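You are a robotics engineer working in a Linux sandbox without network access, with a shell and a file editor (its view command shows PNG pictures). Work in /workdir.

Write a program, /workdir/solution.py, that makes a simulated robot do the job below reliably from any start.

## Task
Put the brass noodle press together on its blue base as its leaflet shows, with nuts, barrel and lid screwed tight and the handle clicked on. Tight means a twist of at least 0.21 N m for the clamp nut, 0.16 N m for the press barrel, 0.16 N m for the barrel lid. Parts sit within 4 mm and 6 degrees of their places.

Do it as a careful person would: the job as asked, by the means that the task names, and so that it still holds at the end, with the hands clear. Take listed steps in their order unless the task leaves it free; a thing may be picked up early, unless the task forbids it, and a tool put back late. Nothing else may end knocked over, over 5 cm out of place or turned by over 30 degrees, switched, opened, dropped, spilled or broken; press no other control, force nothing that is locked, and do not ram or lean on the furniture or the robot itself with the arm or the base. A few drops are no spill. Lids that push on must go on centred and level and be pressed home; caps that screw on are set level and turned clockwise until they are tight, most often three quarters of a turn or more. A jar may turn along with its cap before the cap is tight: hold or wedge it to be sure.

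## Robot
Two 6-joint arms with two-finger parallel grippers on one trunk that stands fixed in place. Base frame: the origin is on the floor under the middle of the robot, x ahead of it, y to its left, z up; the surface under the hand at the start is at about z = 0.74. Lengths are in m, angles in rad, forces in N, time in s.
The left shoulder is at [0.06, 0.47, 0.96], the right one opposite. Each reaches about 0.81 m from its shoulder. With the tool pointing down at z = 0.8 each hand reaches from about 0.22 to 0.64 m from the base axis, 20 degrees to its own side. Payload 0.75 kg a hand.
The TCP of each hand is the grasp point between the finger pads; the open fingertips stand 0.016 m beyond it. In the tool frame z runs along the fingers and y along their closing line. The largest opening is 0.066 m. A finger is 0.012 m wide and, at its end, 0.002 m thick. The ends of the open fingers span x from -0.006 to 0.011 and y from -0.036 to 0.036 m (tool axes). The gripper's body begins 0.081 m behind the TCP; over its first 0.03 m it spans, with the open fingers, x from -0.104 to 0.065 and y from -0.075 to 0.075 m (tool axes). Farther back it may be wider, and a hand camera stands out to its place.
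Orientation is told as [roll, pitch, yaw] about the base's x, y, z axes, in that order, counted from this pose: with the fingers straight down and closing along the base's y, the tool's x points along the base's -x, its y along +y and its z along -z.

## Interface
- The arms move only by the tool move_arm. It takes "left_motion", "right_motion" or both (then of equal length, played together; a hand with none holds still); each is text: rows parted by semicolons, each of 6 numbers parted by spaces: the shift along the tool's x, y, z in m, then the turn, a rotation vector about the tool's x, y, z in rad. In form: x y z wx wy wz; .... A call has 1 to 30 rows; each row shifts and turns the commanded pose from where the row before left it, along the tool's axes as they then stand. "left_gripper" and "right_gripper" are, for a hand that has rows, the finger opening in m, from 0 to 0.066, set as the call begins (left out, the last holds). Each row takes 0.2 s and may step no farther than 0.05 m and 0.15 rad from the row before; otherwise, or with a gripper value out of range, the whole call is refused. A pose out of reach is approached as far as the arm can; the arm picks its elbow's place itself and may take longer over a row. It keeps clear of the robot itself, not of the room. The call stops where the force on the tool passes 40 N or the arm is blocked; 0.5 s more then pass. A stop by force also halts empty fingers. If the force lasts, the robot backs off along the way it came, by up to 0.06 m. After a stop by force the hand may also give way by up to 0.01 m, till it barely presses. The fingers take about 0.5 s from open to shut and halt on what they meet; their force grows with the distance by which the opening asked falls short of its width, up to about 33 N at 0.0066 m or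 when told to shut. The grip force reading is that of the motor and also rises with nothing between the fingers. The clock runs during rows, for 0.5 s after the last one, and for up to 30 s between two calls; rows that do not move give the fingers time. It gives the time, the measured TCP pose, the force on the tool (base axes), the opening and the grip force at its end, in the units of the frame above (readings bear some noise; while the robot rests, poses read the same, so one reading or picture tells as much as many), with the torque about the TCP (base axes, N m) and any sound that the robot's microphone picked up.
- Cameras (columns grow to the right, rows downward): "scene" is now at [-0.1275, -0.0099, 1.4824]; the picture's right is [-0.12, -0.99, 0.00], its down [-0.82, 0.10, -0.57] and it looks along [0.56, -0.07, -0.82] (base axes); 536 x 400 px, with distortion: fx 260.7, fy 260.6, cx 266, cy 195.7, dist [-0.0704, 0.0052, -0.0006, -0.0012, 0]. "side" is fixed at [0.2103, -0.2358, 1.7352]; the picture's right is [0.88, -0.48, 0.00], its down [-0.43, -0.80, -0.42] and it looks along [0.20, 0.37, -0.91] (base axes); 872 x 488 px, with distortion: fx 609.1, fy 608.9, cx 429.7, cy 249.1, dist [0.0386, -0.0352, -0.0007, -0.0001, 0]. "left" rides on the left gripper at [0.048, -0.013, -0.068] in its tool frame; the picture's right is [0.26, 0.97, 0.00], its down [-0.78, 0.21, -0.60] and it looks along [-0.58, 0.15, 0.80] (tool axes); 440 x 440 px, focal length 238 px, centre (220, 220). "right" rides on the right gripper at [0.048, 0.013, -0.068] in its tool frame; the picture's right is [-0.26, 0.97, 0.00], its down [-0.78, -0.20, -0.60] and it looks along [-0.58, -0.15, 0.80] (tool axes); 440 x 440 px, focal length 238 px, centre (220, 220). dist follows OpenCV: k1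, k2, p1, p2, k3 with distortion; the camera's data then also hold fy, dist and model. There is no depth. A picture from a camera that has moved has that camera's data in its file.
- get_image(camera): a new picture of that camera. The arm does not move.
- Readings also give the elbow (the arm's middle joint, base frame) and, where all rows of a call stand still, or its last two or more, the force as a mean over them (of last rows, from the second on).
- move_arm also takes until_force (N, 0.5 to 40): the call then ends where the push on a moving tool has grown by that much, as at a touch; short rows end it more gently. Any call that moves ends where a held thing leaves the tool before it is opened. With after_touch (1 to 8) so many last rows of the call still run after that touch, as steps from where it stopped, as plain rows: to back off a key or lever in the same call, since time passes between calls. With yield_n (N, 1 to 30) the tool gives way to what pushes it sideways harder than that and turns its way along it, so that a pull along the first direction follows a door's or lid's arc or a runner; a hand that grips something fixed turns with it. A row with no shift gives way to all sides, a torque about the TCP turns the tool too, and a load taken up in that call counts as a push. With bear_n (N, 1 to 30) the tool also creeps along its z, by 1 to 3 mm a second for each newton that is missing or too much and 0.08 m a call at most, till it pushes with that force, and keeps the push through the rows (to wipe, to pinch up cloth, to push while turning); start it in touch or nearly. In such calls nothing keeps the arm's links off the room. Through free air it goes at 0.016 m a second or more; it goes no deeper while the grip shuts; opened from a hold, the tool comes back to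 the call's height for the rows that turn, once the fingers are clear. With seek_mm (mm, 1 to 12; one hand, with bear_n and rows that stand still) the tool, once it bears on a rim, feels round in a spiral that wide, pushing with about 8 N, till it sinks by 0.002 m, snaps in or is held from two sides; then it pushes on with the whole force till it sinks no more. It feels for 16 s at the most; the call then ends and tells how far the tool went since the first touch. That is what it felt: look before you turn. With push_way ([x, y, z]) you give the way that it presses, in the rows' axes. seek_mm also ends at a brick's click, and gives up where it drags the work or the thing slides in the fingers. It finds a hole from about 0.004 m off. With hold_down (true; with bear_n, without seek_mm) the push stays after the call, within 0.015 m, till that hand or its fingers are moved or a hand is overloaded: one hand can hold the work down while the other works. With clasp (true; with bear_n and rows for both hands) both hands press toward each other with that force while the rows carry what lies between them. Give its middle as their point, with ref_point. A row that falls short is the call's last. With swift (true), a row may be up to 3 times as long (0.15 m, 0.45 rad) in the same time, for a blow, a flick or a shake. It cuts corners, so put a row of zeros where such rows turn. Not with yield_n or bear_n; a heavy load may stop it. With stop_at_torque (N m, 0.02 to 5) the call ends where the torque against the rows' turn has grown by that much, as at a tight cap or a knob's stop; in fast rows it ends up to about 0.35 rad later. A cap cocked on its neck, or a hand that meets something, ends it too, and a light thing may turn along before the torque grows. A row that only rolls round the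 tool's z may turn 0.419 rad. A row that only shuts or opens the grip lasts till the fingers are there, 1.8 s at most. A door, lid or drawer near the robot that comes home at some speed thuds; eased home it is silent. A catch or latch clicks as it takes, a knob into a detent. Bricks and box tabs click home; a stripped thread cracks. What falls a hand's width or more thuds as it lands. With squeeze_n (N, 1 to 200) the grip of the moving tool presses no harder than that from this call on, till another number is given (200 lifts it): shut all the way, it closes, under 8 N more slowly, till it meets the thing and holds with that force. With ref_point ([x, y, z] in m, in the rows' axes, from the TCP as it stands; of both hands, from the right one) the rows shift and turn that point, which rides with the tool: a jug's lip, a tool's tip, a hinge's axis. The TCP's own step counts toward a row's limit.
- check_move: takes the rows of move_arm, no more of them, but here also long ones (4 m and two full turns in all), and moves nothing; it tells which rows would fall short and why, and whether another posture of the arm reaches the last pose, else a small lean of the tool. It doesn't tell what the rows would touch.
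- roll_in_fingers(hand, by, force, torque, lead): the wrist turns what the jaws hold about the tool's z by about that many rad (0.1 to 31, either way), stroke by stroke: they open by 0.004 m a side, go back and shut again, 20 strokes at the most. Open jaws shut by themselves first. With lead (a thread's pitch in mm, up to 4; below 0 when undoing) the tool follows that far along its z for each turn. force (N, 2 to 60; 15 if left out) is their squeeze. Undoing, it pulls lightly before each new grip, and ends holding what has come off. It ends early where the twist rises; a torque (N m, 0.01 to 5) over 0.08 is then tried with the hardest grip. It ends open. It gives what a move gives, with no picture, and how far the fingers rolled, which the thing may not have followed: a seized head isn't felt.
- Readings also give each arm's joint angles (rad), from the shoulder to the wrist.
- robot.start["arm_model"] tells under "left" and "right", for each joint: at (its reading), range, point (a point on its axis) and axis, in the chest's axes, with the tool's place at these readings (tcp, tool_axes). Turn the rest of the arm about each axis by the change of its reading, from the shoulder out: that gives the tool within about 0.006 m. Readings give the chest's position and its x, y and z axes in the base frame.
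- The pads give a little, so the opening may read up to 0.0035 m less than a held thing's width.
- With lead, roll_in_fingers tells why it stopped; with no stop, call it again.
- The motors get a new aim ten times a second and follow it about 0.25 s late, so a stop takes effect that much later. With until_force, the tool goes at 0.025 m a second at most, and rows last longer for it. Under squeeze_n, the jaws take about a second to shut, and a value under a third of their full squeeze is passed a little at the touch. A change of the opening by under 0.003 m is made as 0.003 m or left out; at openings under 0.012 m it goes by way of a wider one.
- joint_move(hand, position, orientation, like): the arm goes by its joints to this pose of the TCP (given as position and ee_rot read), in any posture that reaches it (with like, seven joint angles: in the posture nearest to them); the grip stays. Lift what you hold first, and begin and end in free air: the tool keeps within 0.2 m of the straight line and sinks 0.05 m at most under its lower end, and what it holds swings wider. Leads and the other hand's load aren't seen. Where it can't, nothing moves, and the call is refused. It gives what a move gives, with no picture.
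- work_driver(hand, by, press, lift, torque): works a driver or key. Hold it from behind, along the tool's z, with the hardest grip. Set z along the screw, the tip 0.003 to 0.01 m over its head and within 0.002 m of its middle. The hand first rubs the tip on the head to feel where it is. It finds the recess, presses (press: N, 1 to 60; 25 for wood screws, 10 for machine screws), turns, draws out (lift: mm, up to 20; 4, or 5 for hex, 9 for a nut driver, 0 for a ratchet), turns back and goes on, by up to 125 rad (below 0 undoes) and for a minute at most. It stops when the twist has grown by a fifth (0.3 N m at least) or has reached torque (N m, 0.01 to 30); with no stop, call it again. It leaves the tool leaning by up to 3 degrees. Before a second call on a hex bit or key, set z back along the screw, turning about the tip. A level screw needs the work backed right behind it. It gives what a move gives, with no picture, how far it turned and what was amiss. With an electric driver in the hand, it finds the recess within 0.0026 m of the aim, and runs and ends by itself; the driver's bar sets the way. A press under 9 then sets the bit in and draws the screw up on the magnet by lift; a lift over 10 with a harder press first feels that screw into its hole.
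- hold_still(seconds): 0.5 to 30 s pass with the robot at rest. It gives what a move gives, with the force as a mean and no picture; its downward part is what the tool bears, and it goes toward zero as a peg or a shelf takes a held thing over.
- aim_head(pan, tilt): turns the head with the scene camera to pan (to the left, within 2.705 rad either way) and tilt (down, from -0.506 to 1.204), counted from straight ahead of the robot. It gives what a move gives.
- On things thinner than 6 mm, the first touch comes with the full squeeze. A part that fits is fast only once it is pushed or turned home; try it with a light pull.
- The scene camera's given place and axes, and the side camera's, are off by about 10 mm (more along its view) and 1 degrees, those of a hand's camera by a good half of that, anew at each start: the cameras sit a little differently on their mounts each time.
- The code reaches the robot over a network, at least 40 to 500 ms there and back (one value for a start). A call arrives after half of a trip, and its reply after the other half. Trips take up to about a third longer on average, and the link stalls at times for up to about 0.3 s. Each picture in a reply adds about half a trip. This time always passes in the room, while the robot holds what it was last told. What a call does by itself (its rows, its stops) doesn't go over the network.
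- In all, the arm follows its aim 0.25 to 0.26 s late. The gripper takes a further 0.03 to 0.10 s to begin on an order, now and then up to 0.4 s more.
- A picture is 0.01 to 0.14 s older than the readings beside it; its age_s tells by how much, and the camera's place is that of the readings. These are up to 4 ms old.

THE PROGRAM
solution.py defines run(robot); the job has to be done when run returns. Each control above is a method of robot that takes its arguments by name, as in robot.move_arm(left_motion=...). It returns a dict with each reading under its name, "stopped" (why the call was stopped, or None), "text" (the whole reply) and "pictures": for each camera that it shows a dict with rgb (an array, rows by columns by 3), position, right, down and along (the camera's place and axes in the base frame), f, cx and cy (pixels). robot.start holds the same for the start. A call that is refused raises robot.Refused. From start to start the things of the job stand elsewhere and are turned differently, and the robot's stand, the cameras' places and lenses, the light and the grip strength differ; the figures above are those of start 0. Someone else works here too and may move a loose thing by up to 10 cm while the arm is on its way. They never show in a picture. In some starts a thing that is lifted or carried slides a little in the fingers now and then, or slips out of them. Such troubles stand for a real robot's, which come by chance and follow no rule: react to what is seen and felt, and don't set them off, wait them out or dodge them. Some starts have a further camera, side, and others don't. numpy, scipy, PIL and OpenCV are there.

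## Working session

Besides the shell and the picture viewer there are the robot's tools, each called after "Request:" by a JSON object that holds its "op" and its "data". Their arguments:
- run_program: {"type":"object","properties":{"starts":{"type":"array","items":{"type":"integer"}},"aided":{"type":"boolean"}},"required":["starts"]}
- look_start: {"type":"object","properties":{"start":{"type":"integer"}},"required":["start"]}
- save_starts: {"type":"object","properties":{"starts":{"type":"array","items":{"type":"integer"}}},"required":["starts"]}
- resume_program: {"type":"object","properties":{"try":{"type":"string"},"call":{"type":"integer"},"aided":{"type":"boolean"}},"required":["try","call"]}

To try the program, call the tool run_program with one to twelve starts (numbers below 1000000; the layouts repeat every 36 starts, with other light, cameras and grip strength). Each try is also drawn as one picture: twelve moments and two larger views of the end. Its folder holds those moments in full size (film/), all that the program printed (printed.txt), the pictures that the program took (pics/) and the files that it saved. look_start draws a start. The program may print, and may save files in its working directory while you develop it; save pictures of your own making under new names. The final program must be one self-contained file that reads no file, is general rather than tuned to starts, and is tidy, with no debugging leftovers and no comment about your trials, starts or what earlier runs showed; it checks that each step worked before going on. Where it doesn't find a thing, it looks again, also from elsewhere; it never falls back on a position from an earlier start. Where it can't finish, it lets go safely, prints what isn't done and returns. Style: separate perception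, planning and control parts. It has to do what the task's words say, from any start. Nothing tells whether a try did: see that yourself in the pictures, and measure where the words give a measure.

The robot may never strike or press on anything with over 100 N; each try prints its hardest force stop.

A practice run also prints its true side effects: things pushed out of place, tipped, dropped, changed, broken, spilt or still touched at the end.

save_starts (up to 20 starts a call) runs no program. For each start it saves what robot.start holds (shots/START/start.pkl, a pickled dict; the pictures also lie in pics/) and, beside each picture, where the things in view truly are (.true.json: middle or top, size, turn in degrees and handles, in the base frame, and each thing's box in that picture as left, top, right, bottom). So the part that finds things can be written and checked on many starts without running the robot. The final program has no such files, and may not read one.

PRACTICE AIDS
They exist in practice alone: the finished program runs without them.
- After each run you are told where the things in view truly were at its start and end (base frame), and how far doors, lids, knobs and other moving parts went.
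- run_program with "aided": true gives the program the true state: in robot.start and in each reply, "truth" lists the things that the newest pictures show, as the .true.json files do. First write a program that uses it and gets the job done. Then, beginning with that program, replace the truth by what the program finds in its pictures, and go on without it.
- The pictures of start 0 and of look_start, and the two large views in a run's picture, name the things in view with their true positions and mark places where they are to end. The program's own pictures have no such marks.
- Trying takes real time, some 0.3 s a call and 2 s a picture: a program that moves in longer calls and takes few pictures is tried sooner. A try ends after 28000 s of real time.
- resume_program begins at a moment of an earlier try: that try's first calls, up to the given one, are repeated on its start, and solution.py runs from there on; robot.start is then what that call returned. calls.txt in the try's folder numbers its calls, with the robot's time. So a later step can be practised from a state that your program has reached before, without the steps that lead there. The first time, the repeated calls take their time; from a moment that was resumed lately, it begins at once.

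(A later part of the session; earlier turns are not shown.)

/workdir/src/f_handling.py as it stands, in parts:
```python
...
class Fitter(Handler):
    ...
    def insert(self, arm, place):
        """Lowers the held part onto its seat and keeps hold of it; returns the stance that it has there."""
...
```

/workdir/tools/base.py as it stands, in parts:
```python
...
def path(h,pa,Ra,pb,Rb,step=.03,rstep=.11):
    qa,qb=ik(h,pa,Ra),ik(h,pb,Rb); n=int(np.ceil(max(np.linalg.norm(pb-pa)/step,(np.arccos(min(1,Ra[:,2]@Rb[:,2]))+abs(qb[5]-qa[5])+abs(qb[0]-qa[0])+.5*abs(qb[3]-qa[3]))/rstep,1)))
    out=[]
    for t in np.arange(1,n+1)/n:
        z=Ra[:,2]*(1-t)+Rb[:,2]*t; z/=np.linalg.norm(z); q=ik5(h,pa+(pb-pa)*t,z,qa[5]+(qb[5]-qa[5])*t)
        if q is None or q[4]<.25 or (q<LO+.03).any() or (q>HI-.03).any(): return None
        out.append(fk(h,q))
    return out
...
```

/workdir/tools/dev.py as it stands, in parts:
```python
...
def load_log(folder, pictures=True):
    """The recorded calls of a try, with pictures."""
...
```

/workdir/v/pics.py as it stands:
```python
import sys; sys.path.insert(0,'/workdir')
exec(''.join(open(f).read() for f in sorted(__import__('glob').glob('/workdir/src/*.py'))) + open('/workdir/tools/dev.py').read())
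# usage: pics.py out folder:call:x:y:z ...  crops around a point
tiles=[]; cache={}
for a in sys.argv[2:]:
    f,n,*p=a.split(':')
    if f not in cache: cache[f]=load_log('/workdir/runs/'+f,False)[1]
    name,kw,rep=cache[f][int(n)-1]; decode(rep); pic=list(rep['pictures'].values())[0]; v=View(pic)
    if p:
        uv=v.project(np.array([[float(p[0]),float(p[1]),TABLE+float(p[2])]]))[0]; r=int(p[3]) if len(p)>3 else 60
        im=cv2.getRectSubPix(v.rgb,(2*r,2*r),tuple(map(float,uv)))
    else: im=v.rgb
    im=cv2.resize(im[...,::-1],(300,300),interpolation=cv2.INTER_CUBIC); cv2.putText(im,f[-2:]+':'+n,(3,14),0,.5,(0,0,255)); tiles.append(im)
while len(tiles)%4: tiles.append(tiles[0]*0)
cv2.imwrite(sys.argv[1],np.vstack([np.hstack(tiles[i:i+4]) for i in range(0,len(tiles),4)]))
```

Request:
{"op": "run_program", "data": {"starts": [1,7,13,22], "aided": true}}

```text
start 1: the program crashed; ended at 2109 s after 877 calls; force stops 0; side effects: tambi handle on the floor; tambi handle was dropped, not set down; tambi nut1 was dropped, not set down; tambi dish was dropped, not set down; picture: runs/029_start1/film.png
truly, at the start (base frame, m): press base middle [0.46, 0.075, 0.794], turned -90.0 degrees; enamel dish middle [0.481, 0.328, 0.755], turned 4.0 degrees; press bridge middle [0.337, 0.299, 0.748], turned 109.0 degrees; pierced die middle [0.393, -0.122, 0.748], turned -48.0 degrees; plunger middle [0.447, -0.195, 0.803], turned 178.0 degrees; clamp nut middle [0.491, -0.088, 0.747], turned -87.0 degrees; clamp nut middle [0.322, 0.159, 0.747], turned -31.0 degrees; press barrel middle [0.559, -0.184, 0.767], turned -82.0 degrees; barrel lid middle [0.575, 0.097, 0.749], turned -165.0 degrees; cross handle middle [0.269, -0.049, 0.754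], turned 34.0 degrees; flame spreader middle [0.325, -0.315, 0.754], turned -90.0 degrees; pot stand middle [0.485, -0.38, 0.811], turned -90.0 degrees; filler cap middle [0.325, -0.4, 0.748], turned 90.0 degrees
truly, at the end (base frame, m): press base middle [0.459, 0.075, 0.794], turned -90.0 degrees; enamel dish middle [0.459, 0.075, 0.772], turned 38.0 degrees; press bridge middle [0.459, 0.076, 0.833], turned -89.0 degrees; pierced die middle [0.458, 0.075, 0.843], turned -17.0 degrees; plunger middle [0.459, 0.075, 0.914], turned -33.0 degrees; clamp nut middle [0.459, -0.003, 0.842], turned 43.0 degrees; clamp nut middle [0.459, 0.153, 0.842], turned 138.0 degrees; press barrel middle [0.459, 0.076, 0.884], turned 68.0 degrees; barrel lid middle [0.459, 0.076, 0.93], turned -88.0 degrees; cross handle middle [-0.217, 0.305, 0.014], turned 69.0 degrees; pot stand middle [0.485, -0.38, 0.811], turned -90.0 degrees; flame spreader middle [0.325, -0.315, 0.754], turned -90.0 degrees; filler cap middle [0.325, -0.4, 0.748], turned 90.0 degrees; wick knob middle [0.325, -0.475, 0.749], turned 90.0 degrees
<frozen runpy>", line 203, in _run_module_as_main
  File "<frozen runpy>", line 88, in _run_code
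  File "solution.py", line 2682, in run
    go_on(job); log('END', r.n, r.last['time_s'], 'cpu', _time.process_time())
    ~~~~~^^^^^
  File "solution.py", line 2671, in go_on
    try: job.persist(functools.partial(job.fit, job.world[name]), 5)
         ~~~~~~~~~~~^^^^^^^^^^^^^^^^^^^^^^^^^^^^^^^^^^^^^^^^^^^^^^^^
  File "solution.py", line 2455, in persist
    return step()
  File "solution.py", line 2611, in g
    try: out = f(*a, **k)
               ~^^^^^^^^^
  File "solution.py", line 2440, in fit
    self.seat(part)
    ~~~~~~~~~^^^^^^
  File "solution.py", line 2406, in seat
    self.find_missing()
    ~~~~~~~~~~~~~~~~~^^
  File "solution.py", line 2611, in g
    try: out = f(*a, **k)
               ~^^^^^^^^^
  File "solution.py", line 2374, in find_missing
    self.search(part, points + [self.base.place + np.r_[offset, 0] for offset in SEARCH])
    ~~~~~~~~~~~^^^^^^^^^^^^^^^^^^^^^^^^^^^^^^^^^^^^^^^^^^^^^^^^^^^^^^^^^^^^^^^^^^^^^^^^^^
  File "solution.py", line 2611, in g
    try: out = f(*a, **k)
               ~^^^^^^^^^
  File "solution.py", line 2379, in search
    for sighting in itertools.chain.from_iterable(self.sightings(part, point) for point in points):
                    ~~~~~~~~~~~~~~~~~~~~~~~~~~~~~^^^^^^^^^^^^^^^^^^^^^^^^^^^^^^^^^^^^^^^^^^^^^^^^^
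  File "solution.py", line 2392, in sightings
    for score, T in self.finder.guesses(views, part, point, 0.22, seated)[:3]:
                    ~~~~~~~~~~~~~~~~~~~^^^^^^^^^^^^^^^^^^^^^^^^^^^^^^^^^^
  File "solution.py", line 1150, in guesses
    offers += [(LEANING_ODDS * self._rate_singly(views, shape, L), L) for L in self._leaning_guesses(views, shape, T)]
                                                                               ~~~~~~~~~~~~~~~~~~~~~^^^^^^^^^^^^^^^^^
  File "solution.py", line 1124, in _leaning_guesses
    fitted = self.world.fit_freely(views, shape, self.world.search(views, shape, start, 6 * MM)[1])
                                                 ~~~~~~~~~~~~~~~~~^^^^^^^^^^^^^^^^^^^^^^^^^^^^^
  File "solution.py", line 881, in search
    step = max(1.6 * min(norm(v.camera[:3, 3] - frame[:3, 3]) / v.focal for v in views), reach / 32)
                     ~~~^^^^^^^^^^^^^^^^^^^^^^^^^^^^^^^^^^^^^^^^^^^^^^^^^^^^^^^^^^^^^^^
ValueError: min() iterable argument is empty

start 7: the program ran to its end; ended at 2862 s after 1052 calls; force stops 0; side effects: none; picture: runs/029_start7/film.png
truly, at the start (base frame, m): press base middle [0.585, -0.044, 0.794], turned 95.0 degrees; enamel dish middle [0.568, 0.177, 0.755], turned 67.0 degrees; press bridge middle [0.425, 0.142, 0.748], turned -106.0 degrees; pierced die middle [0.386, -0.206, 0.748], turned 103.0 degrees; plunger middle [0.538, -0.231, 0.803], turned -32.0 degrees; clamp nut middle [0.403, -0.054, 0.747], turned 29.0 degrees; clamp nut middle [0.674, -0.282, 0.747], turned -171.0 degrees; press barrel middle [0.642, -0.205, 0.787], turned -69.0 degrees; barrel lid middle [0.561, -0.342, 0.749], turned 14.0 degrees; cross handle middle [0.465, -0.334, 0.754], turned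 101.0 degrees; flame spreader middle [0.425, -0.465, 0.754], turned -90.0 degrees; pot stand middle [0.585, -0.53, 0.811], turned -90.0 degrees
truly, at the end (base frame, m): press base middle [0.585, -0.045, 0.794], turned 95.0 degrees; enamel dish middle [0.584, -0.045, 0.772], turned -38.0 degrees; press bridge middle [0.584, -0.046, 0.833], turned -85.0 degrees; pierced die middle [0.583, -0.046, 0.843], turned -147.0 degrees; plunger middle [0.477, -0.152, 0.752], turned 58.0 degrees; clamp nut middle [0.591, -0.122, 0.842], turned 84.0 degrees; clamp nut middle [0.578, 0.033, 0.842], turned 159.0 degrees; press barrel middle [0.584, -0.046, 0.884], turned -153.0 degrees; barrel lid middle [0.561, -0.342, 0.749], turned 14.0 degrees; cross handle middle [0.465, -0.334, 0.754], turned 101.0 degrees; flame spreader middle [0.425, -0.465, 0.754], turned -90.0 degrees; pot stand middle [0.585, -0.53, 0.811], turned -90.0 degrees; filler cap middle [0.425, -0.55, 0.748], turned 90.0 degrees
Once more, since the nut 1 slipped out of the fingers.
Once more, since the dish is not where it was.
Once more, since the dish slipped out of the fingers.
Once more, since the die slipped out of the fingers.
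Once more, since the plunger slipped out of the fingers.
Once more, since the plunger is not to be found.
Once more, since the plunger is not to be found.
Once more, since the plunger is not to be found.
FAILED plunger the plunger is not to be found

start 13: the program crashed; ended at 4141 s after 1456 calls; force stops 0; side effects: tambi bridge was dropped, not set down; tambi die was dropped, not set down; tambi handle was dropped, not set down; picture: runs/029_start13/film.png
truly, at the start (base frame, m): press base middle [0.432, 0.118, 0.794], turned -92.0 degrees; enamel dish middle [0.473, 0.327, 0.755], turned 3.0 degrees; press bridge middle [0.31, 0.36, 0.748], turned 67.0 degrees; pierced die middle [0.329, -0.031, 0.748], turned -70.0 degrees; plunger middle [0.41, -0.072, 0.803], turned 77.0 degrees; clamp nut middle [0.486, 0.414, 0.747], turned -82.0 degrees; clamp nut middle [0.3, 0.192, 0.747], turned 105.0 degrees; press barrel middle [0.241, -0.038, 0.767], turned 124.0 degrees; barrel lid middle [0.518, -0.044, 0.749], turned 84.0 degrees; cross handle middle [0.343, -0.168, 0.754], turned -31.0 degrees; pot stand middle [0.435, -0.33, 0.811], turned -90.0 degrees; flame spreader middle [0.275, -0.265, 0.754], turned -90.0 degrees; filler cap middle [0.275, -0.35, 0.748], turned 90.0 degrees; press leaflet middle [0.683, 0.123, 0.873], turned -92.0 degrees; wick knob middle [0.275, -0.425, 0.749], turned 90.0 degrees
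truly, at the end (base frame, m): press base middle [0.432, 0.115, 0.794], turned -91.0 degrees; enamel dish middle [0.432, 0.116, 0.772], turned -2.0 degrees; press bridge middle [0.433, 0.114, 0.833], turned -91.0 degrees; pierced die middle [0.432, 0.115, 0.843], turned -107.0 degrees; plunger middle [0.432, 0.115, 0.914], turned 95.0 degrees; clamp nut middle [0.434, 0.193, 0.842], turned 13.0 degrees; clamp nut middle [0.431, 0.037, 0.842], turned 164.0 degrees; press barrel middle [0.433, 0.114, 0.884], turned -26.0 degrees; barrel lid middle [0.433, 0.114, 0.93], turned 155.0 degrees; cross handle middle [0.565, -0.068, 0.754], turned -55.0 degrees; pot stand middle [0.435, -0.33, 0.811], turned -90.0 degrees; flame spreader middle [0.275, -0.265, 0.754], turned -90.0 degrees; wick knob middle [0.275, -0.425, 0.749], turned 90.0 degrees; filler cap middle [0.275, -0.35, 0.748], turned 90.0 degrees; stove tank middle [0.41, -0.575, 0.798], turned -90.0 degrees
<frozen runpy>", line 203, in _run_module_as_main
  File "<frozen runpy>", line 88, in _run_code
  File "solution.py", line 2682, in run
    go_on(job); log('END', r.n, r.last['time_s'], 'cpu', _time.process_time())
    ~~~~~^^^^^
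  File "solution.py", line 2671, in go_on
    try: job.persist(functools.partial(job.fit, job.world[name]), 5)
         ~~~~~~~~~~~^^^^^^^^^^^^^^^^^^^^^^^^^^^^^^^^^^^^^^^^^^^^^^^^
  File "solution.py", line 2455, in persist
    return step()
  File "solution.py", line 2611, in g
    try: out = f(*a, **k)
               ~^^^^^^^^^
  File "solution.py", line 2440, in fit
    self.seat(part)
    ~~~~~~~~~^^^^^^
  File "solution.py", line 2406, in seat
    self.find_missing()
    ~~~~~~~~~~~~~~~~~^^
  File "solution.py", line 2611, in g
    try: out = f(*a, **k)
               ~^^^^^^^^^
  File "solution.py", line 2374, in find_missing
    self.search(part, points + [self.base.place + np.r_[offset, 0] for offset in SEARCH])
    ~~~~~~~~~~~^^^^^^^^^^^^^^^^^^^^^^^^^^^^^^^^^^^^^^^^^^^^^^^^^^^^^^^^^^^^^^^^^^^^^^^^^^
  File "solution.py", line 2611, in g
    try: out = f(*a, **k)
               ~^^^^^^^^^
  File "solution.py", line 2379, in search
    for sighting in itertools.chain.from_iterable(self.sightings(part, point) for point in points):
                    ~~~~~~~~~~~~~~~~~~~~~~~~~~~~~^^^^^^^^^^^^^^^^^^^^^^^^^^^^^^^^^^^^^^^^^^^^^^^^^
  File "solution.py", line 2392, in sightings
    for score, T in self.finder.guesses(views, part, point, 0.22, seated)[:3]:
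                    ~~~~~~~~~~~~~~~~~~~^^^^^^^^^^^^^^^^^^^^^^^^^^^^^^^^^^
  File "solution.py", line 1150, in guesses
    offers += [(LEANING_ODDS * self._rate_singly(views, shape, L), L) for L in self._leaning_guesses(views, shape, T)]
                                                                               ~~~~~~~~~~~~~~~~~~~~~^^^^^^^^^^^^^^^^^
  File "solution.py", line 1124, in _leaning_guesses
    fitted = self.world.fit_freely(views, shape, self.world.search(views, shape, start, 6 * MM)[1])
                                                 ~~~~~~~~~~~~~~~~~^^^^^^^^^^^^^^^^^^^^^^^^^^^^^
  File "solution.py", line 881, in search
    step = max(1.6 * min(norm(v.camera[:3, 3] - frame[:3, 3]) / v.focal for v in views), reach / 32)
                     ~~~^^^^^^^^^^^^^^^^^^^^^^^^^^^^^^^^^^^^^^^^^^^^^^^^^^^^^^^^^^^^^^^
ValueError: min() iterable argument is empty

start 22: the program ran to its end; ended at 2830 s after 956 calls; force stops 0; side effects: none; picture: runs/029_start22/film.png
truly, at the start (base frame, m): press base middle [0.51, 0.075, 0.794], turned -90.0 degrees; enamel dish middle [0.57, 0.272, 0.755], turned 103.0 degrees; press bridge middle [0.447, 0.292, 0.748], turned -85.0 degrees; pierced die middle [0.353, -0.091, 0.748], turned -36.0 degrees; plunger middle [0.584, -0.151, 0.803], turned -91.0 degrees; clamp nut middle [0.351, 0.368, 0.747], turned 31.0 degrees; clamp nut middle [0.369, 0.011, 0.747], turned -82.0 degrees; press barrel middle [0.489, -0.093, 0.767], turned -58.0 degrees; barrel lid middle [0.496, -0.195, 0.749], turned -73.0 degrees; cross handle middle [0.37, -0.207, 0.754], turned -142.0 degrees; flame spreader middle [0.375, -0.315, 0.754], turned -90.0 degrees; pot stand middle [0.535, -0.38, 0.811],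 turned -90.0 degrees; filler cap middle [0.375, -0.4, 0.748], turned 90.0 degrees; wick knob middle [0.375, -0.475, 0.749], turned 90.0 degrees
truly, at the end (base frame, m): press base middle [0.51, 0.074, 0.794], turned -90.0 degrees; enamel dish middle [0.51, 0.075, 0.772], turned -63.0 degrees; press bridge middle [0.51, 0.075, 0.833], turned 90.0 degrees; pierced die middle [0.511, 0.075, 0.843], turned 159.0 degrees; plunger middle [0.47, -0.071, 0.752], turned -135.0 degrees; clamp nut middle [0.51, -0.004, 0.842], turned 13.0 degrees; clamp nut middle [0.431, 0.054, 0.754], turned -145.0 degrees; press barrel middle [0.51, 0.075, 0.884], turned -150.0 degrees; barrel lid middle [0.496, -0.195, 0.749], turned -73.0 degrees; cross handle middle [0.37, -0.207, 0.754], turned -142.0 degrees; pot stand middle [0.535, -0.38, 0.811], turned -90.0 degrees; filler cap middle [0.375, -0.4, 0.748], turned 90.0 degrees; wick knob middle [0.375, -0.475, 0.749], turned 90.0 degrees; flame spreader middle [0.375, -0.315, 0.754], turned -90.0 degrees
Once more, since the dish slipped out of the fingers.
Once more, since the dish slipped out of the fingers.
Once more, since the nut 1 slipped out of the fingers.
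Once more, since the nut 2 slipped out of the fingers.
Once more, since no hand can bring the nut 2 to its seat.
Once more, since no hand can bring the nut 2 to its seat.
Once more, since no hand can bring the nut 2 to its seat.
FAILED nut 2 no hand can bring the nut 2 to its seat
Once more, since the die is not where it was.
Once more, since the die slipped out of the fingers.
Once more, since the plunger slipped out of the fingers.
Once more, since the plunger is not to be found.
Once more, since the plunger is not to be found.
Once more, since the plunger is not to be found.
FAILED plunger the plunger is not to be found
```

```bash
cd /workdir; for s in 1 7 13 22; do echo "== $s"; grep -E "SABOT|FOUND|FAILED|TROUBLE in (fit)| search|pick " runs/029_start$s/dev.txt | cut -c1-170 | awk '/ search/{printf "S"; next} {print}' | head -60; done
```

```text
== 1
47 t100  pick move(lid left c1.1 tilt23 ->[0.589 0.099] U) 
57 SABOTAGE lid [0.582 0.099 0.765] from base [ 0.022 -0.118  0.025]
59   TROUBLE in fit the lid slipped out of the fingers 
S70 FOUND lid [0.582 0.1   0.75 ] lean 0  TRUTH [([0.578, 0.097, 0.75], 0)]
70 t186  pick move(lid left c1.4 tilt23 ->[0.592 0.1  ] U) 
86 t215  pick move(dish left c0.0 tilt0 ->seat) 
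96 SABOTAGE dish [0.629 0.201 1.217] from base [ 0.124 -0.165  0.477]
98   TROUBLE in fit the dish slipped out of the fingers 
S117 FOUND dish [ 0.62  -0.085  0.755] lean 0  TRUTH [([0.615, -0.09, 0.755], 0)]
117 t297  pick move(dish right c1.8 tilt23 ->seat) 
S161 FOUND nut 2 [0.326 0.162 0.748] lean 0  TRUTH [([0.491, -0.088, 0.747], 0), ([0.322, 0.159, 0.747], 0)]
161 t388  pick move(bridge left c0.7 tilt0 ->seat) 
184 t433  pick move(nut 1 right c2.1 tilt22 ->seat) 
198 SABOTAGE nut 1 [ 0.495 -0.083  0.85 ] from base [-0.16  -0.03   0.111]
200   TROUBLE in fit the nut 1 slipped out of the fingers 
S211 FOUND nut 1 [ 0.473 -0.148  0.748] lean 0  TRUTH [([0.468, -0.15, 0.747], 0), ([0.322, 0.159, 0.747], 0)]
211 t498  pick move(nut 1 right c2.8 tilt23 ->seat) 
416 t910  pick move(nut 2 left c0.3 tilt0 ->seat) 
428 SABOTAGE nut 2 [0.43  0.147 0.875] from base [0.069 0.032 0.135]
430   TROUBLE in fit the nut 2 slipped out of the fingers 
S445 FOUND nut 2 [0.313 0.22  0.748] lean 0  TRUTH [([0.459, -0.003, 0.842], 0), ([0.309, 0.217, 0.748], 0)]
445 t976  pick move(nut 2 left c0.3 tilt0 ->seat) 
544 t1241  pick move(die left c2.9 tilt30 ->seat) 
569 t1287  pick move(barrel right c0.2 tilt6 ->[ 0.453 -0.138] L) 
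590 t1335  pick move(barrel right c5.6 tilt58 ->[ 0.378 -0.099] U) 
601 SABOTAGE barrel [ 0.415 -0.092  0.788] from base [-0.168  0.05   0.048]
603   TROUBLE in fit the barrel slipped out of the fingers 
S614 FOUND barrel [ 0.423 -0.087  0.787] lean 0  TRUTH [([0.42, -0.09, 0.788], 0)]
614 t1400  pick move(barrel left c2.0 tilt30 ->seat) 
697 t1604  pick move(plunger right c5.2 tilt45 ->seat) 
711 SABOTAGE plunger [ 0.467 -0.212  0.811] from base [-0.29  -0.001  0.071]
713   TROUBLE in fit the plunger slipped out of the fingers 
S724 FOUND plunger [ 0.468 -0.212  0.803] lean 0  TRUTH [([0.463, -0.215, 0.803], 0)]
724 t1671  pick move(plunger right c5.6 tilt45 ->seat) 
746 t1723  pick move(lid left c2.7 tilt23 ->seat) 
827 t1898  pick move(handle left c0.8 tilt15 ->seat) 
837 SABOTAGE handle [0.456 0.079 1.007] from base [0.001 0.007 0.267]
839   TROUBLE in fit the handle slipped out of the fingers 
SSSSSSS== 7
48 t104  pick move(nut 1 right c0.0 tilt0 ->[ 0.383 -0.101] U) 
58 SABOTAGE nut 1 [ 0.387 -0.094  0.764] from base [-0.032  0.202  0.024]
60   TROUBLE in fit the nut 1 slipped out of the fingers 
S71 FOUND nut 1 [ 0.384 -0.096  0.748] lean 0  TRUTH [([0.384, -0.095, 0.748], 0), ([0.674, -0.282, 0.747], 0)]
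71 t183  pick move(dish left c0.1 tilt8 ->[ 0.45  -0.023] U) 
76    TROUBLE in pick the dish is not where it was 
76   TROUBLE in fit the dish is not where it was 
S87 FOUND dish [0.644 0.15  0.755] lean 0  TRUTH [([0.642, 0.152, 0.755], 0)]
87 t240  pick move(dish left c1.0 tilt23 ->[ 0.457 -0.019] U) 
104 t274  pick move(dish right c1.2 tilt23 ->seat) 
116 SABOTAGE dish [ 0.46  -0.021  0.786] from base [0.035 0.122 0.047]
118   TROUBLE in fit the dish slipped out of the fingers 
S129 FOUND dish [ 0.462 -0.025  0.755] lean 0  TRUTH [([0.462, -0.024, 0.755], 0)]
129 t335  pick move(dish right c1.4 tilt22 ->seat) 
154 t373  pick move(bridge left c0.6 tilt0 ->[0.423 0.068] U) 
174 t419  pick move(bridge right c5.7 tilt30 ->seat) 
198 t469  pick move(nut 1 right c2.8 tilt22 ->seat) 
370 t824  pick move(nut 2 right c1.0 tilt23 ->[ 0.457 -0.057] U) 
387 t876  pick move(nut 2 left c4.8 tilt38 ->seat) 
600 t1302  pick move(die right c2.8 tilt30 ->seat) 
613 SABOTAGE die [ 0.388 -0.204  0.826] from base [-0.141  0.209  0.086]
615   TROUBLE in fit the die slipped out of the fingers 
S626 FOUND die [ 0.384 -0.202  0.748] lean 0  TRUTH [([0.385, -0.2, 0.748], 0)]
626 t1366  pick move(die right c2.9 tilt30 ->seat) 
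648 t1403  pick move(barrel right c5.2 tilt45 ->seat) 
753 t1594  pick move(plunger right c5.2 tilt45 ->seat) 
765 SABOTAGE plunger [ 0.534 -0.217  0.822] from base [-0.167  0.063  0.082]
767   TROUBLE in fit the plunger slipped out of the fingers 
SS850   TROUBLE in fit the plunger is not to be found 
SS916   TROUBLE in fit the plunger is not to be found 
SS985   TROUBLE in fit the plunger is not to be found 
SS1051   TROUBLE in fit the plunger is not to be found 
FAILED plunger the plunger is not to be found
== 13
46 t102  pick move(dish left c0.0 tilt0 ->seat) 
76 t187  pick move(bridge left c1.3 tilt15 ->seat) 
87 SABOTAGE bridge [0.396 0.28  0.869] from base [0.154 0.04  0.129]
89   TROUBLE in fit the bridge slipped out of the fingers 
S100 FOUND bridge [0.398 0.285 0.749] lean 0  TRUTH [([0.399, 0.279, 0.749], 0)]
100 t263  pick move(bridge left c0.8 tilt0 ->seat) 
123 t315  pick move(nut 1 left c0.3 tilt0 ->seat) 
134 SABOTAGE nut 1 [0.338 0.162 0.852] from base [0.035 0.095 0.112]
136   TROUBLE in fit the nut 1 slipped out of the fingers 
S151 FOUND nut 1 [0.377 0.175 0.761] lean 3  TRUTH [([0.486, 0.414, 0.747], 0), ([0.376, 0.169, 0.764], 180)]
151 t383  pick move(nut 1 left c1.6 tilt3 ->seat) 
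393   TROUBLE in fit the nut 1 is not on its seat 
S439 FOUND nut 1 [0.43  0.046 0.837] lean 1 SEATED TRUTH [([0.486, 0.414, 0.747], 0), ([0.429, 0.038, 0.842], 180)]
517   TROUBLE in fit the nut 1 is not to be felt on its seat 
S572 FOUND nut 1 [0.433 0.044 0.838] lean 1 SEATED TRUTH [([0.486, 0.414, 0.747], 0), ([0.432, 0.038, 0.842], 180)]
651   TROUBLE in fit the nut 1 is not to be felt on its seat 
S706 FOUND nut 1 [0.432 0.044 0.837] lean 2 SEATED TRUTH [([0.486, 0.414, 0.747], 0), ([0.431, 0.038, 0.842], 180)]
939   TROUBLE in fit the nut 1 does not get tight 
FAILED nut 1 the nut 1 does not get tight
940 t2686  pick move(nut 2 left c0.3 tilt0 ->seat) 
1041 t2970  pick move(die left c0.7 tilt0 ->seat) 
1053 SABOTAGE die [0.398 0.054 0.864] from base [-0.068  0.035  0.124]
1055   TROUBLE in fit the die slipped out of the fingers 
S1073 FOUND die [ 0.353 -0.02   0.748] lean 0  TRUTH [([0.352, -0.026, 0.748], 0)]
1073 t3046  pick move(die left c0.9 tilt0 ->seat) 
1102 t3115  pick move(barrel left c7.1 tilt51 ->[0.284 0.02 ] U) 
1118 t3155  pick move(barrel left c0.3 tilt0 ->seat) 
1130 SABOTAGE barrel [0.299 0.042 0.839] from base [-0.081  0.133  0.099]
1132   TROUBLE in fit the barrel slipped out of the fingers 
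S1143 FOUND barrel [0.224 0.108 0.767] lean 96  TRUTH [([0.224, 0.102, 0.767], 96)]
1143 t3229  pick move(barrel left c0.6 tilt19 ->[0.296 0.122] L) 
1160 t3272  pick move(barrel left c5.5 tilt44 ->[0.282 0.099] U) 
1177 t3321  pick move(barrel left c0.3 tilt0 ->seat) 
1232 t3457  pick move(plunger left c1.1 tilt23 ->seat) 
1255 t3506  pick move(lid right c7.5 tilt45 ->seat) 
1267    TROUBLE in pick the lid slipped out of the fingers 
1267   TROUBLE in fit the lid slipped out of the fingers 
S1280 FOUND lid [ 0.517 -0.041  0.75 ] lean 0  TRUTH [([0.515, -0.047, 0.75], 0)]
1280 t3572  pick move(lid right c0.6 tilt15 ->[ 0.408 -0.058] U) 
1290 SABOTAGE lid [ 0.483 -0.041  0.774] from base [-0.162 -0.051  0.035]
1292   TROUBLE in fit the lid slipped out of the fingers 
S1303 FOUND lid [ 0.483 -0.039  0.749] lean 0  TRUTH [([0.481, -0.045, 0.75], 0)]
1303 t3631  pick move(lid right c0.3 tilt8 ->[ 0.391 -0.057] U) 
1319 t3666  pick move(lid left c0.9 tilt15 ->seat) 
1386 t3817  pick move(handle left c3.5 tilt38 ->seat) 
1399 SABOTAGE handle [0.441 0.075 0.99 ] from base [-0.043 -0.007  0.251]
1401   TROUBLE in fit the handle slipped out of the fingers 
SSSSSSS== 22
48 t100  pick move(dish left c0.0 tilt0 ->seat) 
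59    TROUBLE in pick the dish slipped out of the fingers 
59   TROUBLE in fit the dish slipped out of the fingers 
S72 FOUND dish [0.572 0.277 0.755] lean 0  TRUTH [([0.573, 0.271, 0.755], 0)]
72 t180  pick move(dish left c0.0 tilt0 ->seat) 
81 SABOTAGE dish [0.542 0.141 0.867] from base [ 0.06  -0.032  0.128]
83   TROUBLE in fit the dish slipped out of the fingers 
S98 FOUND dish [0.526 0.091 0.776] lean 4  TRUTH [([0.527, 0.086, 0.777], 7)]
98 t238  pick move(dish left c0.1 tilt4 ->seat) 
116 t270  pick move(bridge left c1.1 tilt15 ->seat) 
138 t307  pick move(nut 1 left c3.6 tilt30 ->seat) 
149 SABOTAGE nut 1 [0.478 0.16  0.868] from base [0.079 0.032 0.128]
151   TROUBLE in fit the nut 1 slipped out of the fingers 
S166 FOUND nut 1 [0.396 0.138 0.748] lean 0  TRUTH [([0.396, 0.132, 0.748], 0), ([0.369, 0.011, 0.747], 0)]
166 t372  pick move(nut 1 right c3.6 tilt37 ->seat) 
345 t735  pick move(nut 2 left c0.3 tilt0 ->seat) 
357 SABOTAGE nut 2 [0.421 0.05  0.828] from base [-0.028  0.09   0.089]
359   TROUBLE in fit the nut 2 slipped out of the fingers 
S452 FOUND nut 2 [0.431 0.059 0.754] lean 90  TRUTH [([0.51, -0.004, 0.842], 0), ([0.431, 0.054, 0.754], 90)]
452   TROUBLE in fit no hand can bring the nut 2 to its seat 
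S481 FOUND nut 2 [0.431 0.059 0.754] lean 90  TRUTH [([0.51, -0.004, 0.842], 0), ([0.431, 0.054, 0.754], 90)]
481   TROUBLE in fit no hand can bring the nut 2 to its seat 
486   TROUBLE in fit no hand can bring the nut 2 to its seat 
491   TROUBLE in fit no hand can bring the nut 2 to its seat 
FAILED nut 2 no hand can bring the nut 2 to its seat
492 t1206  pick move(die left c1.3 tilt15 ->seat) 
494    TROUBLE in pick the die is not where it was 
494   TROUBLE in fit the die is not where it was 
S507 FOUND die [ 0.434 -0.139  0.748] lean 0  TRUTH [([0.434, -0.144, 0.748], 0)]
507 t1253  pick move(die right c4.6 tilt37 ->seat) 
518 SABOTAGE die [0.493 0.022 0.876] from base [-0.057  0.017  0.136]
520   TROUBLE in fit the die slipped out of the fingers 
S538 FOUND die [0.491 0.027 0.851] lean 26  TRUTH [([0.491, 0.021, 0.85], 25)]
538 t1332  pick move(die left c1.4 tilt16 ->seat) 
557 t1373  pick move(barrel right c5.6 tilt33 ->[0.367 0.012] U) 
577 t1425  pick move(barrel left c2.1 tilt23 ->seat) 
659 t1598  pick move(plunger right c0.4 tilt15 ->[ 0.382 -0.027] U) 
679 t1639  pick move(plunger left c1.8 tilt22 ->seat) 
694 SABOTAGE plunger [ 0.402 -0.017  0.906] from base [-0.096  0.109  0.165]
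696   TROUBLE in fit the plunger slipped out of the fingers 
SS771   TROUBLE in fit the plunger is not to be found 
SS827   TROUBLE in fit the plunger is not to be found 
SS887   TROUBLE in fit the plunger is not to be found 
SS955   TROUBLE in fit the plunger is not to be found 
FAILED plunger the plunger is not to be found
```

```bash
cd /workdir; awk '$1>=136 && $1<=151' runs/029_start13/dev.txt | grep final | cut -c1-260; echo; awk '$1>=1401' runs/029_start13/dev.txt | grep -E "final|flat" | cut -c1-200 | head -12; echo; awk '$1>=359 && $1<=452' runs/029_start22/dev.txt | grep -E "final" | cut -c1-150 | head; cat > v/truth.py <<'EOF'
import sys; sys.path.insert(0,'/workdir')
import glob
exec(''.join(open(f).read() for f in sorted(glob.glob('/workdir/src/*.py'))) + open('/workdir/tools/dev.py').read())
start,calls=load_log('/workdir/runs/'+sys.argv[1],False)
for n in range(int(sys.argv[3]),int(sys.argv[4])):
    t=[t for t in calls[n-1][2].get('truth',[]) if t['name']==sys.argv[2]]
    if t and calls[n-1][0]=='get_image': print(n,[(np.round(u['centre'],3).tolist(),u['yaw'],u['tilt']) for u in t])
EOF
python3 v/truth.py 029_start13 "cross handle" 1402 1425;  python3 v/pics.py v/a.png 029_start13:149:.376:.169:.024:45 029_start13:151:.376:.169:.024:45 029_start13:147:.376:.169:.024:45 029_start13:145:.376:.169:.024:45 029_start13:1407 029_start13:1409 029_start22:368 029_start22:370
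```

```text
147        final 0.69 [0.376 0.176 0.023] U0; 0.44 [0.434 0.126 0.095] U0 || by way 0.66 [0.377 0.176 0.023] F180; 0.44 [0.434 0.126 0.095] U0
151        final 0.73 [0.377 0.175 0.023] U0; 0.36 [0.401 0.169 0.058] L102 || by way 0.66 [0.377 0.176 0.023] F180; 0.47 [0.374 0.177 0.028] L123

1412        flat  0.54 [ 0.565 -0.061  0.014] U0; 0.31 [ 0.571 -0.068  0.014] L90; 0.17 [ 0.593 -0.093  0.014] F180; 0.11 [0.39  0.145 0.077] U0
1412        final 0.50 [ 0.565 -0.061  0.014] U0; 0.16 [ 0.593 -0.093  0.014] F180; 0.09 [0.387 0.142 0.085] U10 || by way 0.30 [ 0.571 -0.068  0.014] L90; 0.16 [ 0.593 -0.093  0.014] F180
1418        flat  0.55 [ 0.566 -0.061  0.014] U0; 0.41 [ 0.57  -0.059  0.014] F180; 0.22 [ 0.563 -0.062  0.014] L90
1418        final 0.52 [ 0.566 -0.061  0.014] U0 || by way 0.35 [ 0.57  -0.059  0.014] F180; 0.20 [ 0.563 -0.062  0.014] L90
1426        flat  0.59 [ 0.567 -0.062  0.014] U0; 0.36 [ 0.573 -0.066  0.014] F180; 0.23 [ 0.569 -0.064  0.014] L90; 0.03 [0.219 0.153 0.014] L90
1426        final 0.38 [ 0.567 -0.062  0.014] U0; 0.08 [0.222 0.163 0.019] L66 || by way 0.25 [ 0.569 -0.063  0.025] F164; 0.17 [ 0.569 -0.064  0.014] L90
1433        flat  0.56 [ 0.567 -0.061  0.014] U0; 0.42 [ 0.57  -0.059  0.014] F180; 0.21 [ 0.563 -0.063  0.014] L90
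1433        final 0.49 [ 0.567 -0.061  0.014] U0 || by way 0.36 [ 0.57  -0.059  0.014] F180; 0.19 [ 0.563 -0.063  0.014] L90
1439        flat  0.53 [ 0.567 -0.062  0.014] U0; 0.46 [ 0.569 -0.062  0.014] F180; 0.23 [ 0.573 -0.056  0.014] L90; 0.13 [ 0.559 -0.038  0.014] F180
1439        final 0.42 [ 0.569 -0.062  0.014] F180; 0.08 [ 0.559 -0.038  0.014] F180 || by way 0.37 [ 0.567 -0.062  0.014] U0; 0.26 [ 0.573 -0.058  0.021] L110
1443        flat  0.53 [ 0.567 -0.062  0.014] U0; 0.43 [ 0.57  -0.058  0.014] F180; 0.22 [ 0.563 -0.062  0.014] L90
1443        final 0.45 [ 0.567 -0.062  0.014] U0 || by way 0.42 [ 0.57  -0.058  0.014] F180; 0.21 [ 0.563 -0.062  0.014] L90

370        final 0.38 [0.432 0.06  0.024] L90; 0.31 [0.501 0.082 0.109] U0; 0.27 [0.454 0.101 0.047] L85; 0.20 [0.53  0.077 0.074] L125 || by way 0.31
374        final 0.46 [0.431 0.058 0.015] L90; 0.34 [0.457 0.059 0.046] L96 || by way 0.34 [0.457 0.059 0.046] L96; 0.29 [0.429 0.061 0.011] U42
378        final 0.30 [0.515 0.076 0.107] L63; 0.19 [0.477 0.09  0.084] L90 || by way 0.27 [0.511 0.078 0.102] F180; 0.26 [0.501 0.084 0.102] U0
384        final 0.46 [0.432 0.058 0.015] L90; 0.34 [0.507 0.084 0.102] U0; 0.30 [0.479 0.034 0.066] L90; 0.25 [0.489 0.033 0.042] L91 || by way 0.34 
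388        final 0.50 [0.432 0.059 0.015] L90; 0.45 [0.457 0.063 0.03 ] L90; 0.31 [0.455 0.071 0.053] L95 || by way 0.45 [0.457 0.063 0.03 ] L90; 0.31
392        final 0.32 [0.515 0.08  0.112] L64; 0.17 [0.54  0.073 0.069] L64 || by way 0.30 [0.508 0.082 0.102] U0; 0.27 [0.513 0.081 0.107] F160
401        final 0.38 [ 0.533 -0.024  0.077] F180; 0.09 [ 0.591 -0.155  0.046] L89; 0.00 [ 0.532 -0.001  0.063] L106 || by way 0.34 [ 0.539 -0.006  0.
405        final 0.17 [ 0.524 -0.017  0.089] L96; 0.00 [ 0.556 -0.002  0.008] U0; 0.00 [ 0.53  -0.028  0.015] L90; 0.00 [ 0.54  -0.004  0.029] L85 || 
411        final 0.06 [ 0.563 -0.146  0.071] F180; 0.00 [ 0.554 -0.15   0.008] U0; 0.00 [ 0.457 -0.066  0.017] U0; 0.00 [ 0.48  -0.044  0.023] U0 || b
418        final 0.40 [0.43  0.058 0.015] L90; 0.28 [0.498 0.079 0.106] U9; 0.14 [0.511 0.078 0.078] U6 || by way 0.28 [0.498 0.079 0.106] U9; 0.27 [0
1404 [([0.565, -0.068, 0.754], -55.0, 0)]
1406 [([0.565, -0.068, 0.754], -55.0, 0)]
1408 [([0.565, -0.068, 0.754], -55.0, 0)]
1410 [([0.565, -0.068, 0.754], -55.0, 0)]
1412 [([0.565, -0.068, 0.754], -55.0, 0)]
1416 [([0.565, -0.068, 0.754], -55.0, 0)]
1418 [([0.565, -0.068, 0.754], -55.0, 0)]
1422 [([0.565, -0.068, 0.754], -55.0, 0)]
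1424 [([0.565, -0.068, 0.754], -55.0, 0)]Traceback (most recent call last):
  File "/workdir/v/pics.py", line 8, in <module>
    name,kw,rep=cache[f][int(n)-1]; decode(rep); pic=list(rep['pictures'].values())[0]; v=View(pic)
                                                     ~~~~~~~~~~~~~~~~~~~~~~~~~~~~~~^^^
IndexError: list index out of range
```

```bash
cd /workdir; sed -i 's/name,kw,rep=cache\[f\]\[int(n)-1\]; /name,kw,rep=next(c for c in cache[f][int(n)-1:] if c[0]=="get_image"); /' v/pics.py; python3 v/pics.py v/a.png 029_start13:149:.376:.169:.024:45 029_start13:151:.376:.169:.024:45 029_start13:147:.376:.169:.024:45 029_start13:145:.376:.169:.024:45 029_start13:1416:.565:-.068:.014:100 029_start13:1418:.565:-.068:.014:100 029_start22:372:.431:.054:.014 029_start22:374:.431:.054:.014
```

```text
(no output)
```

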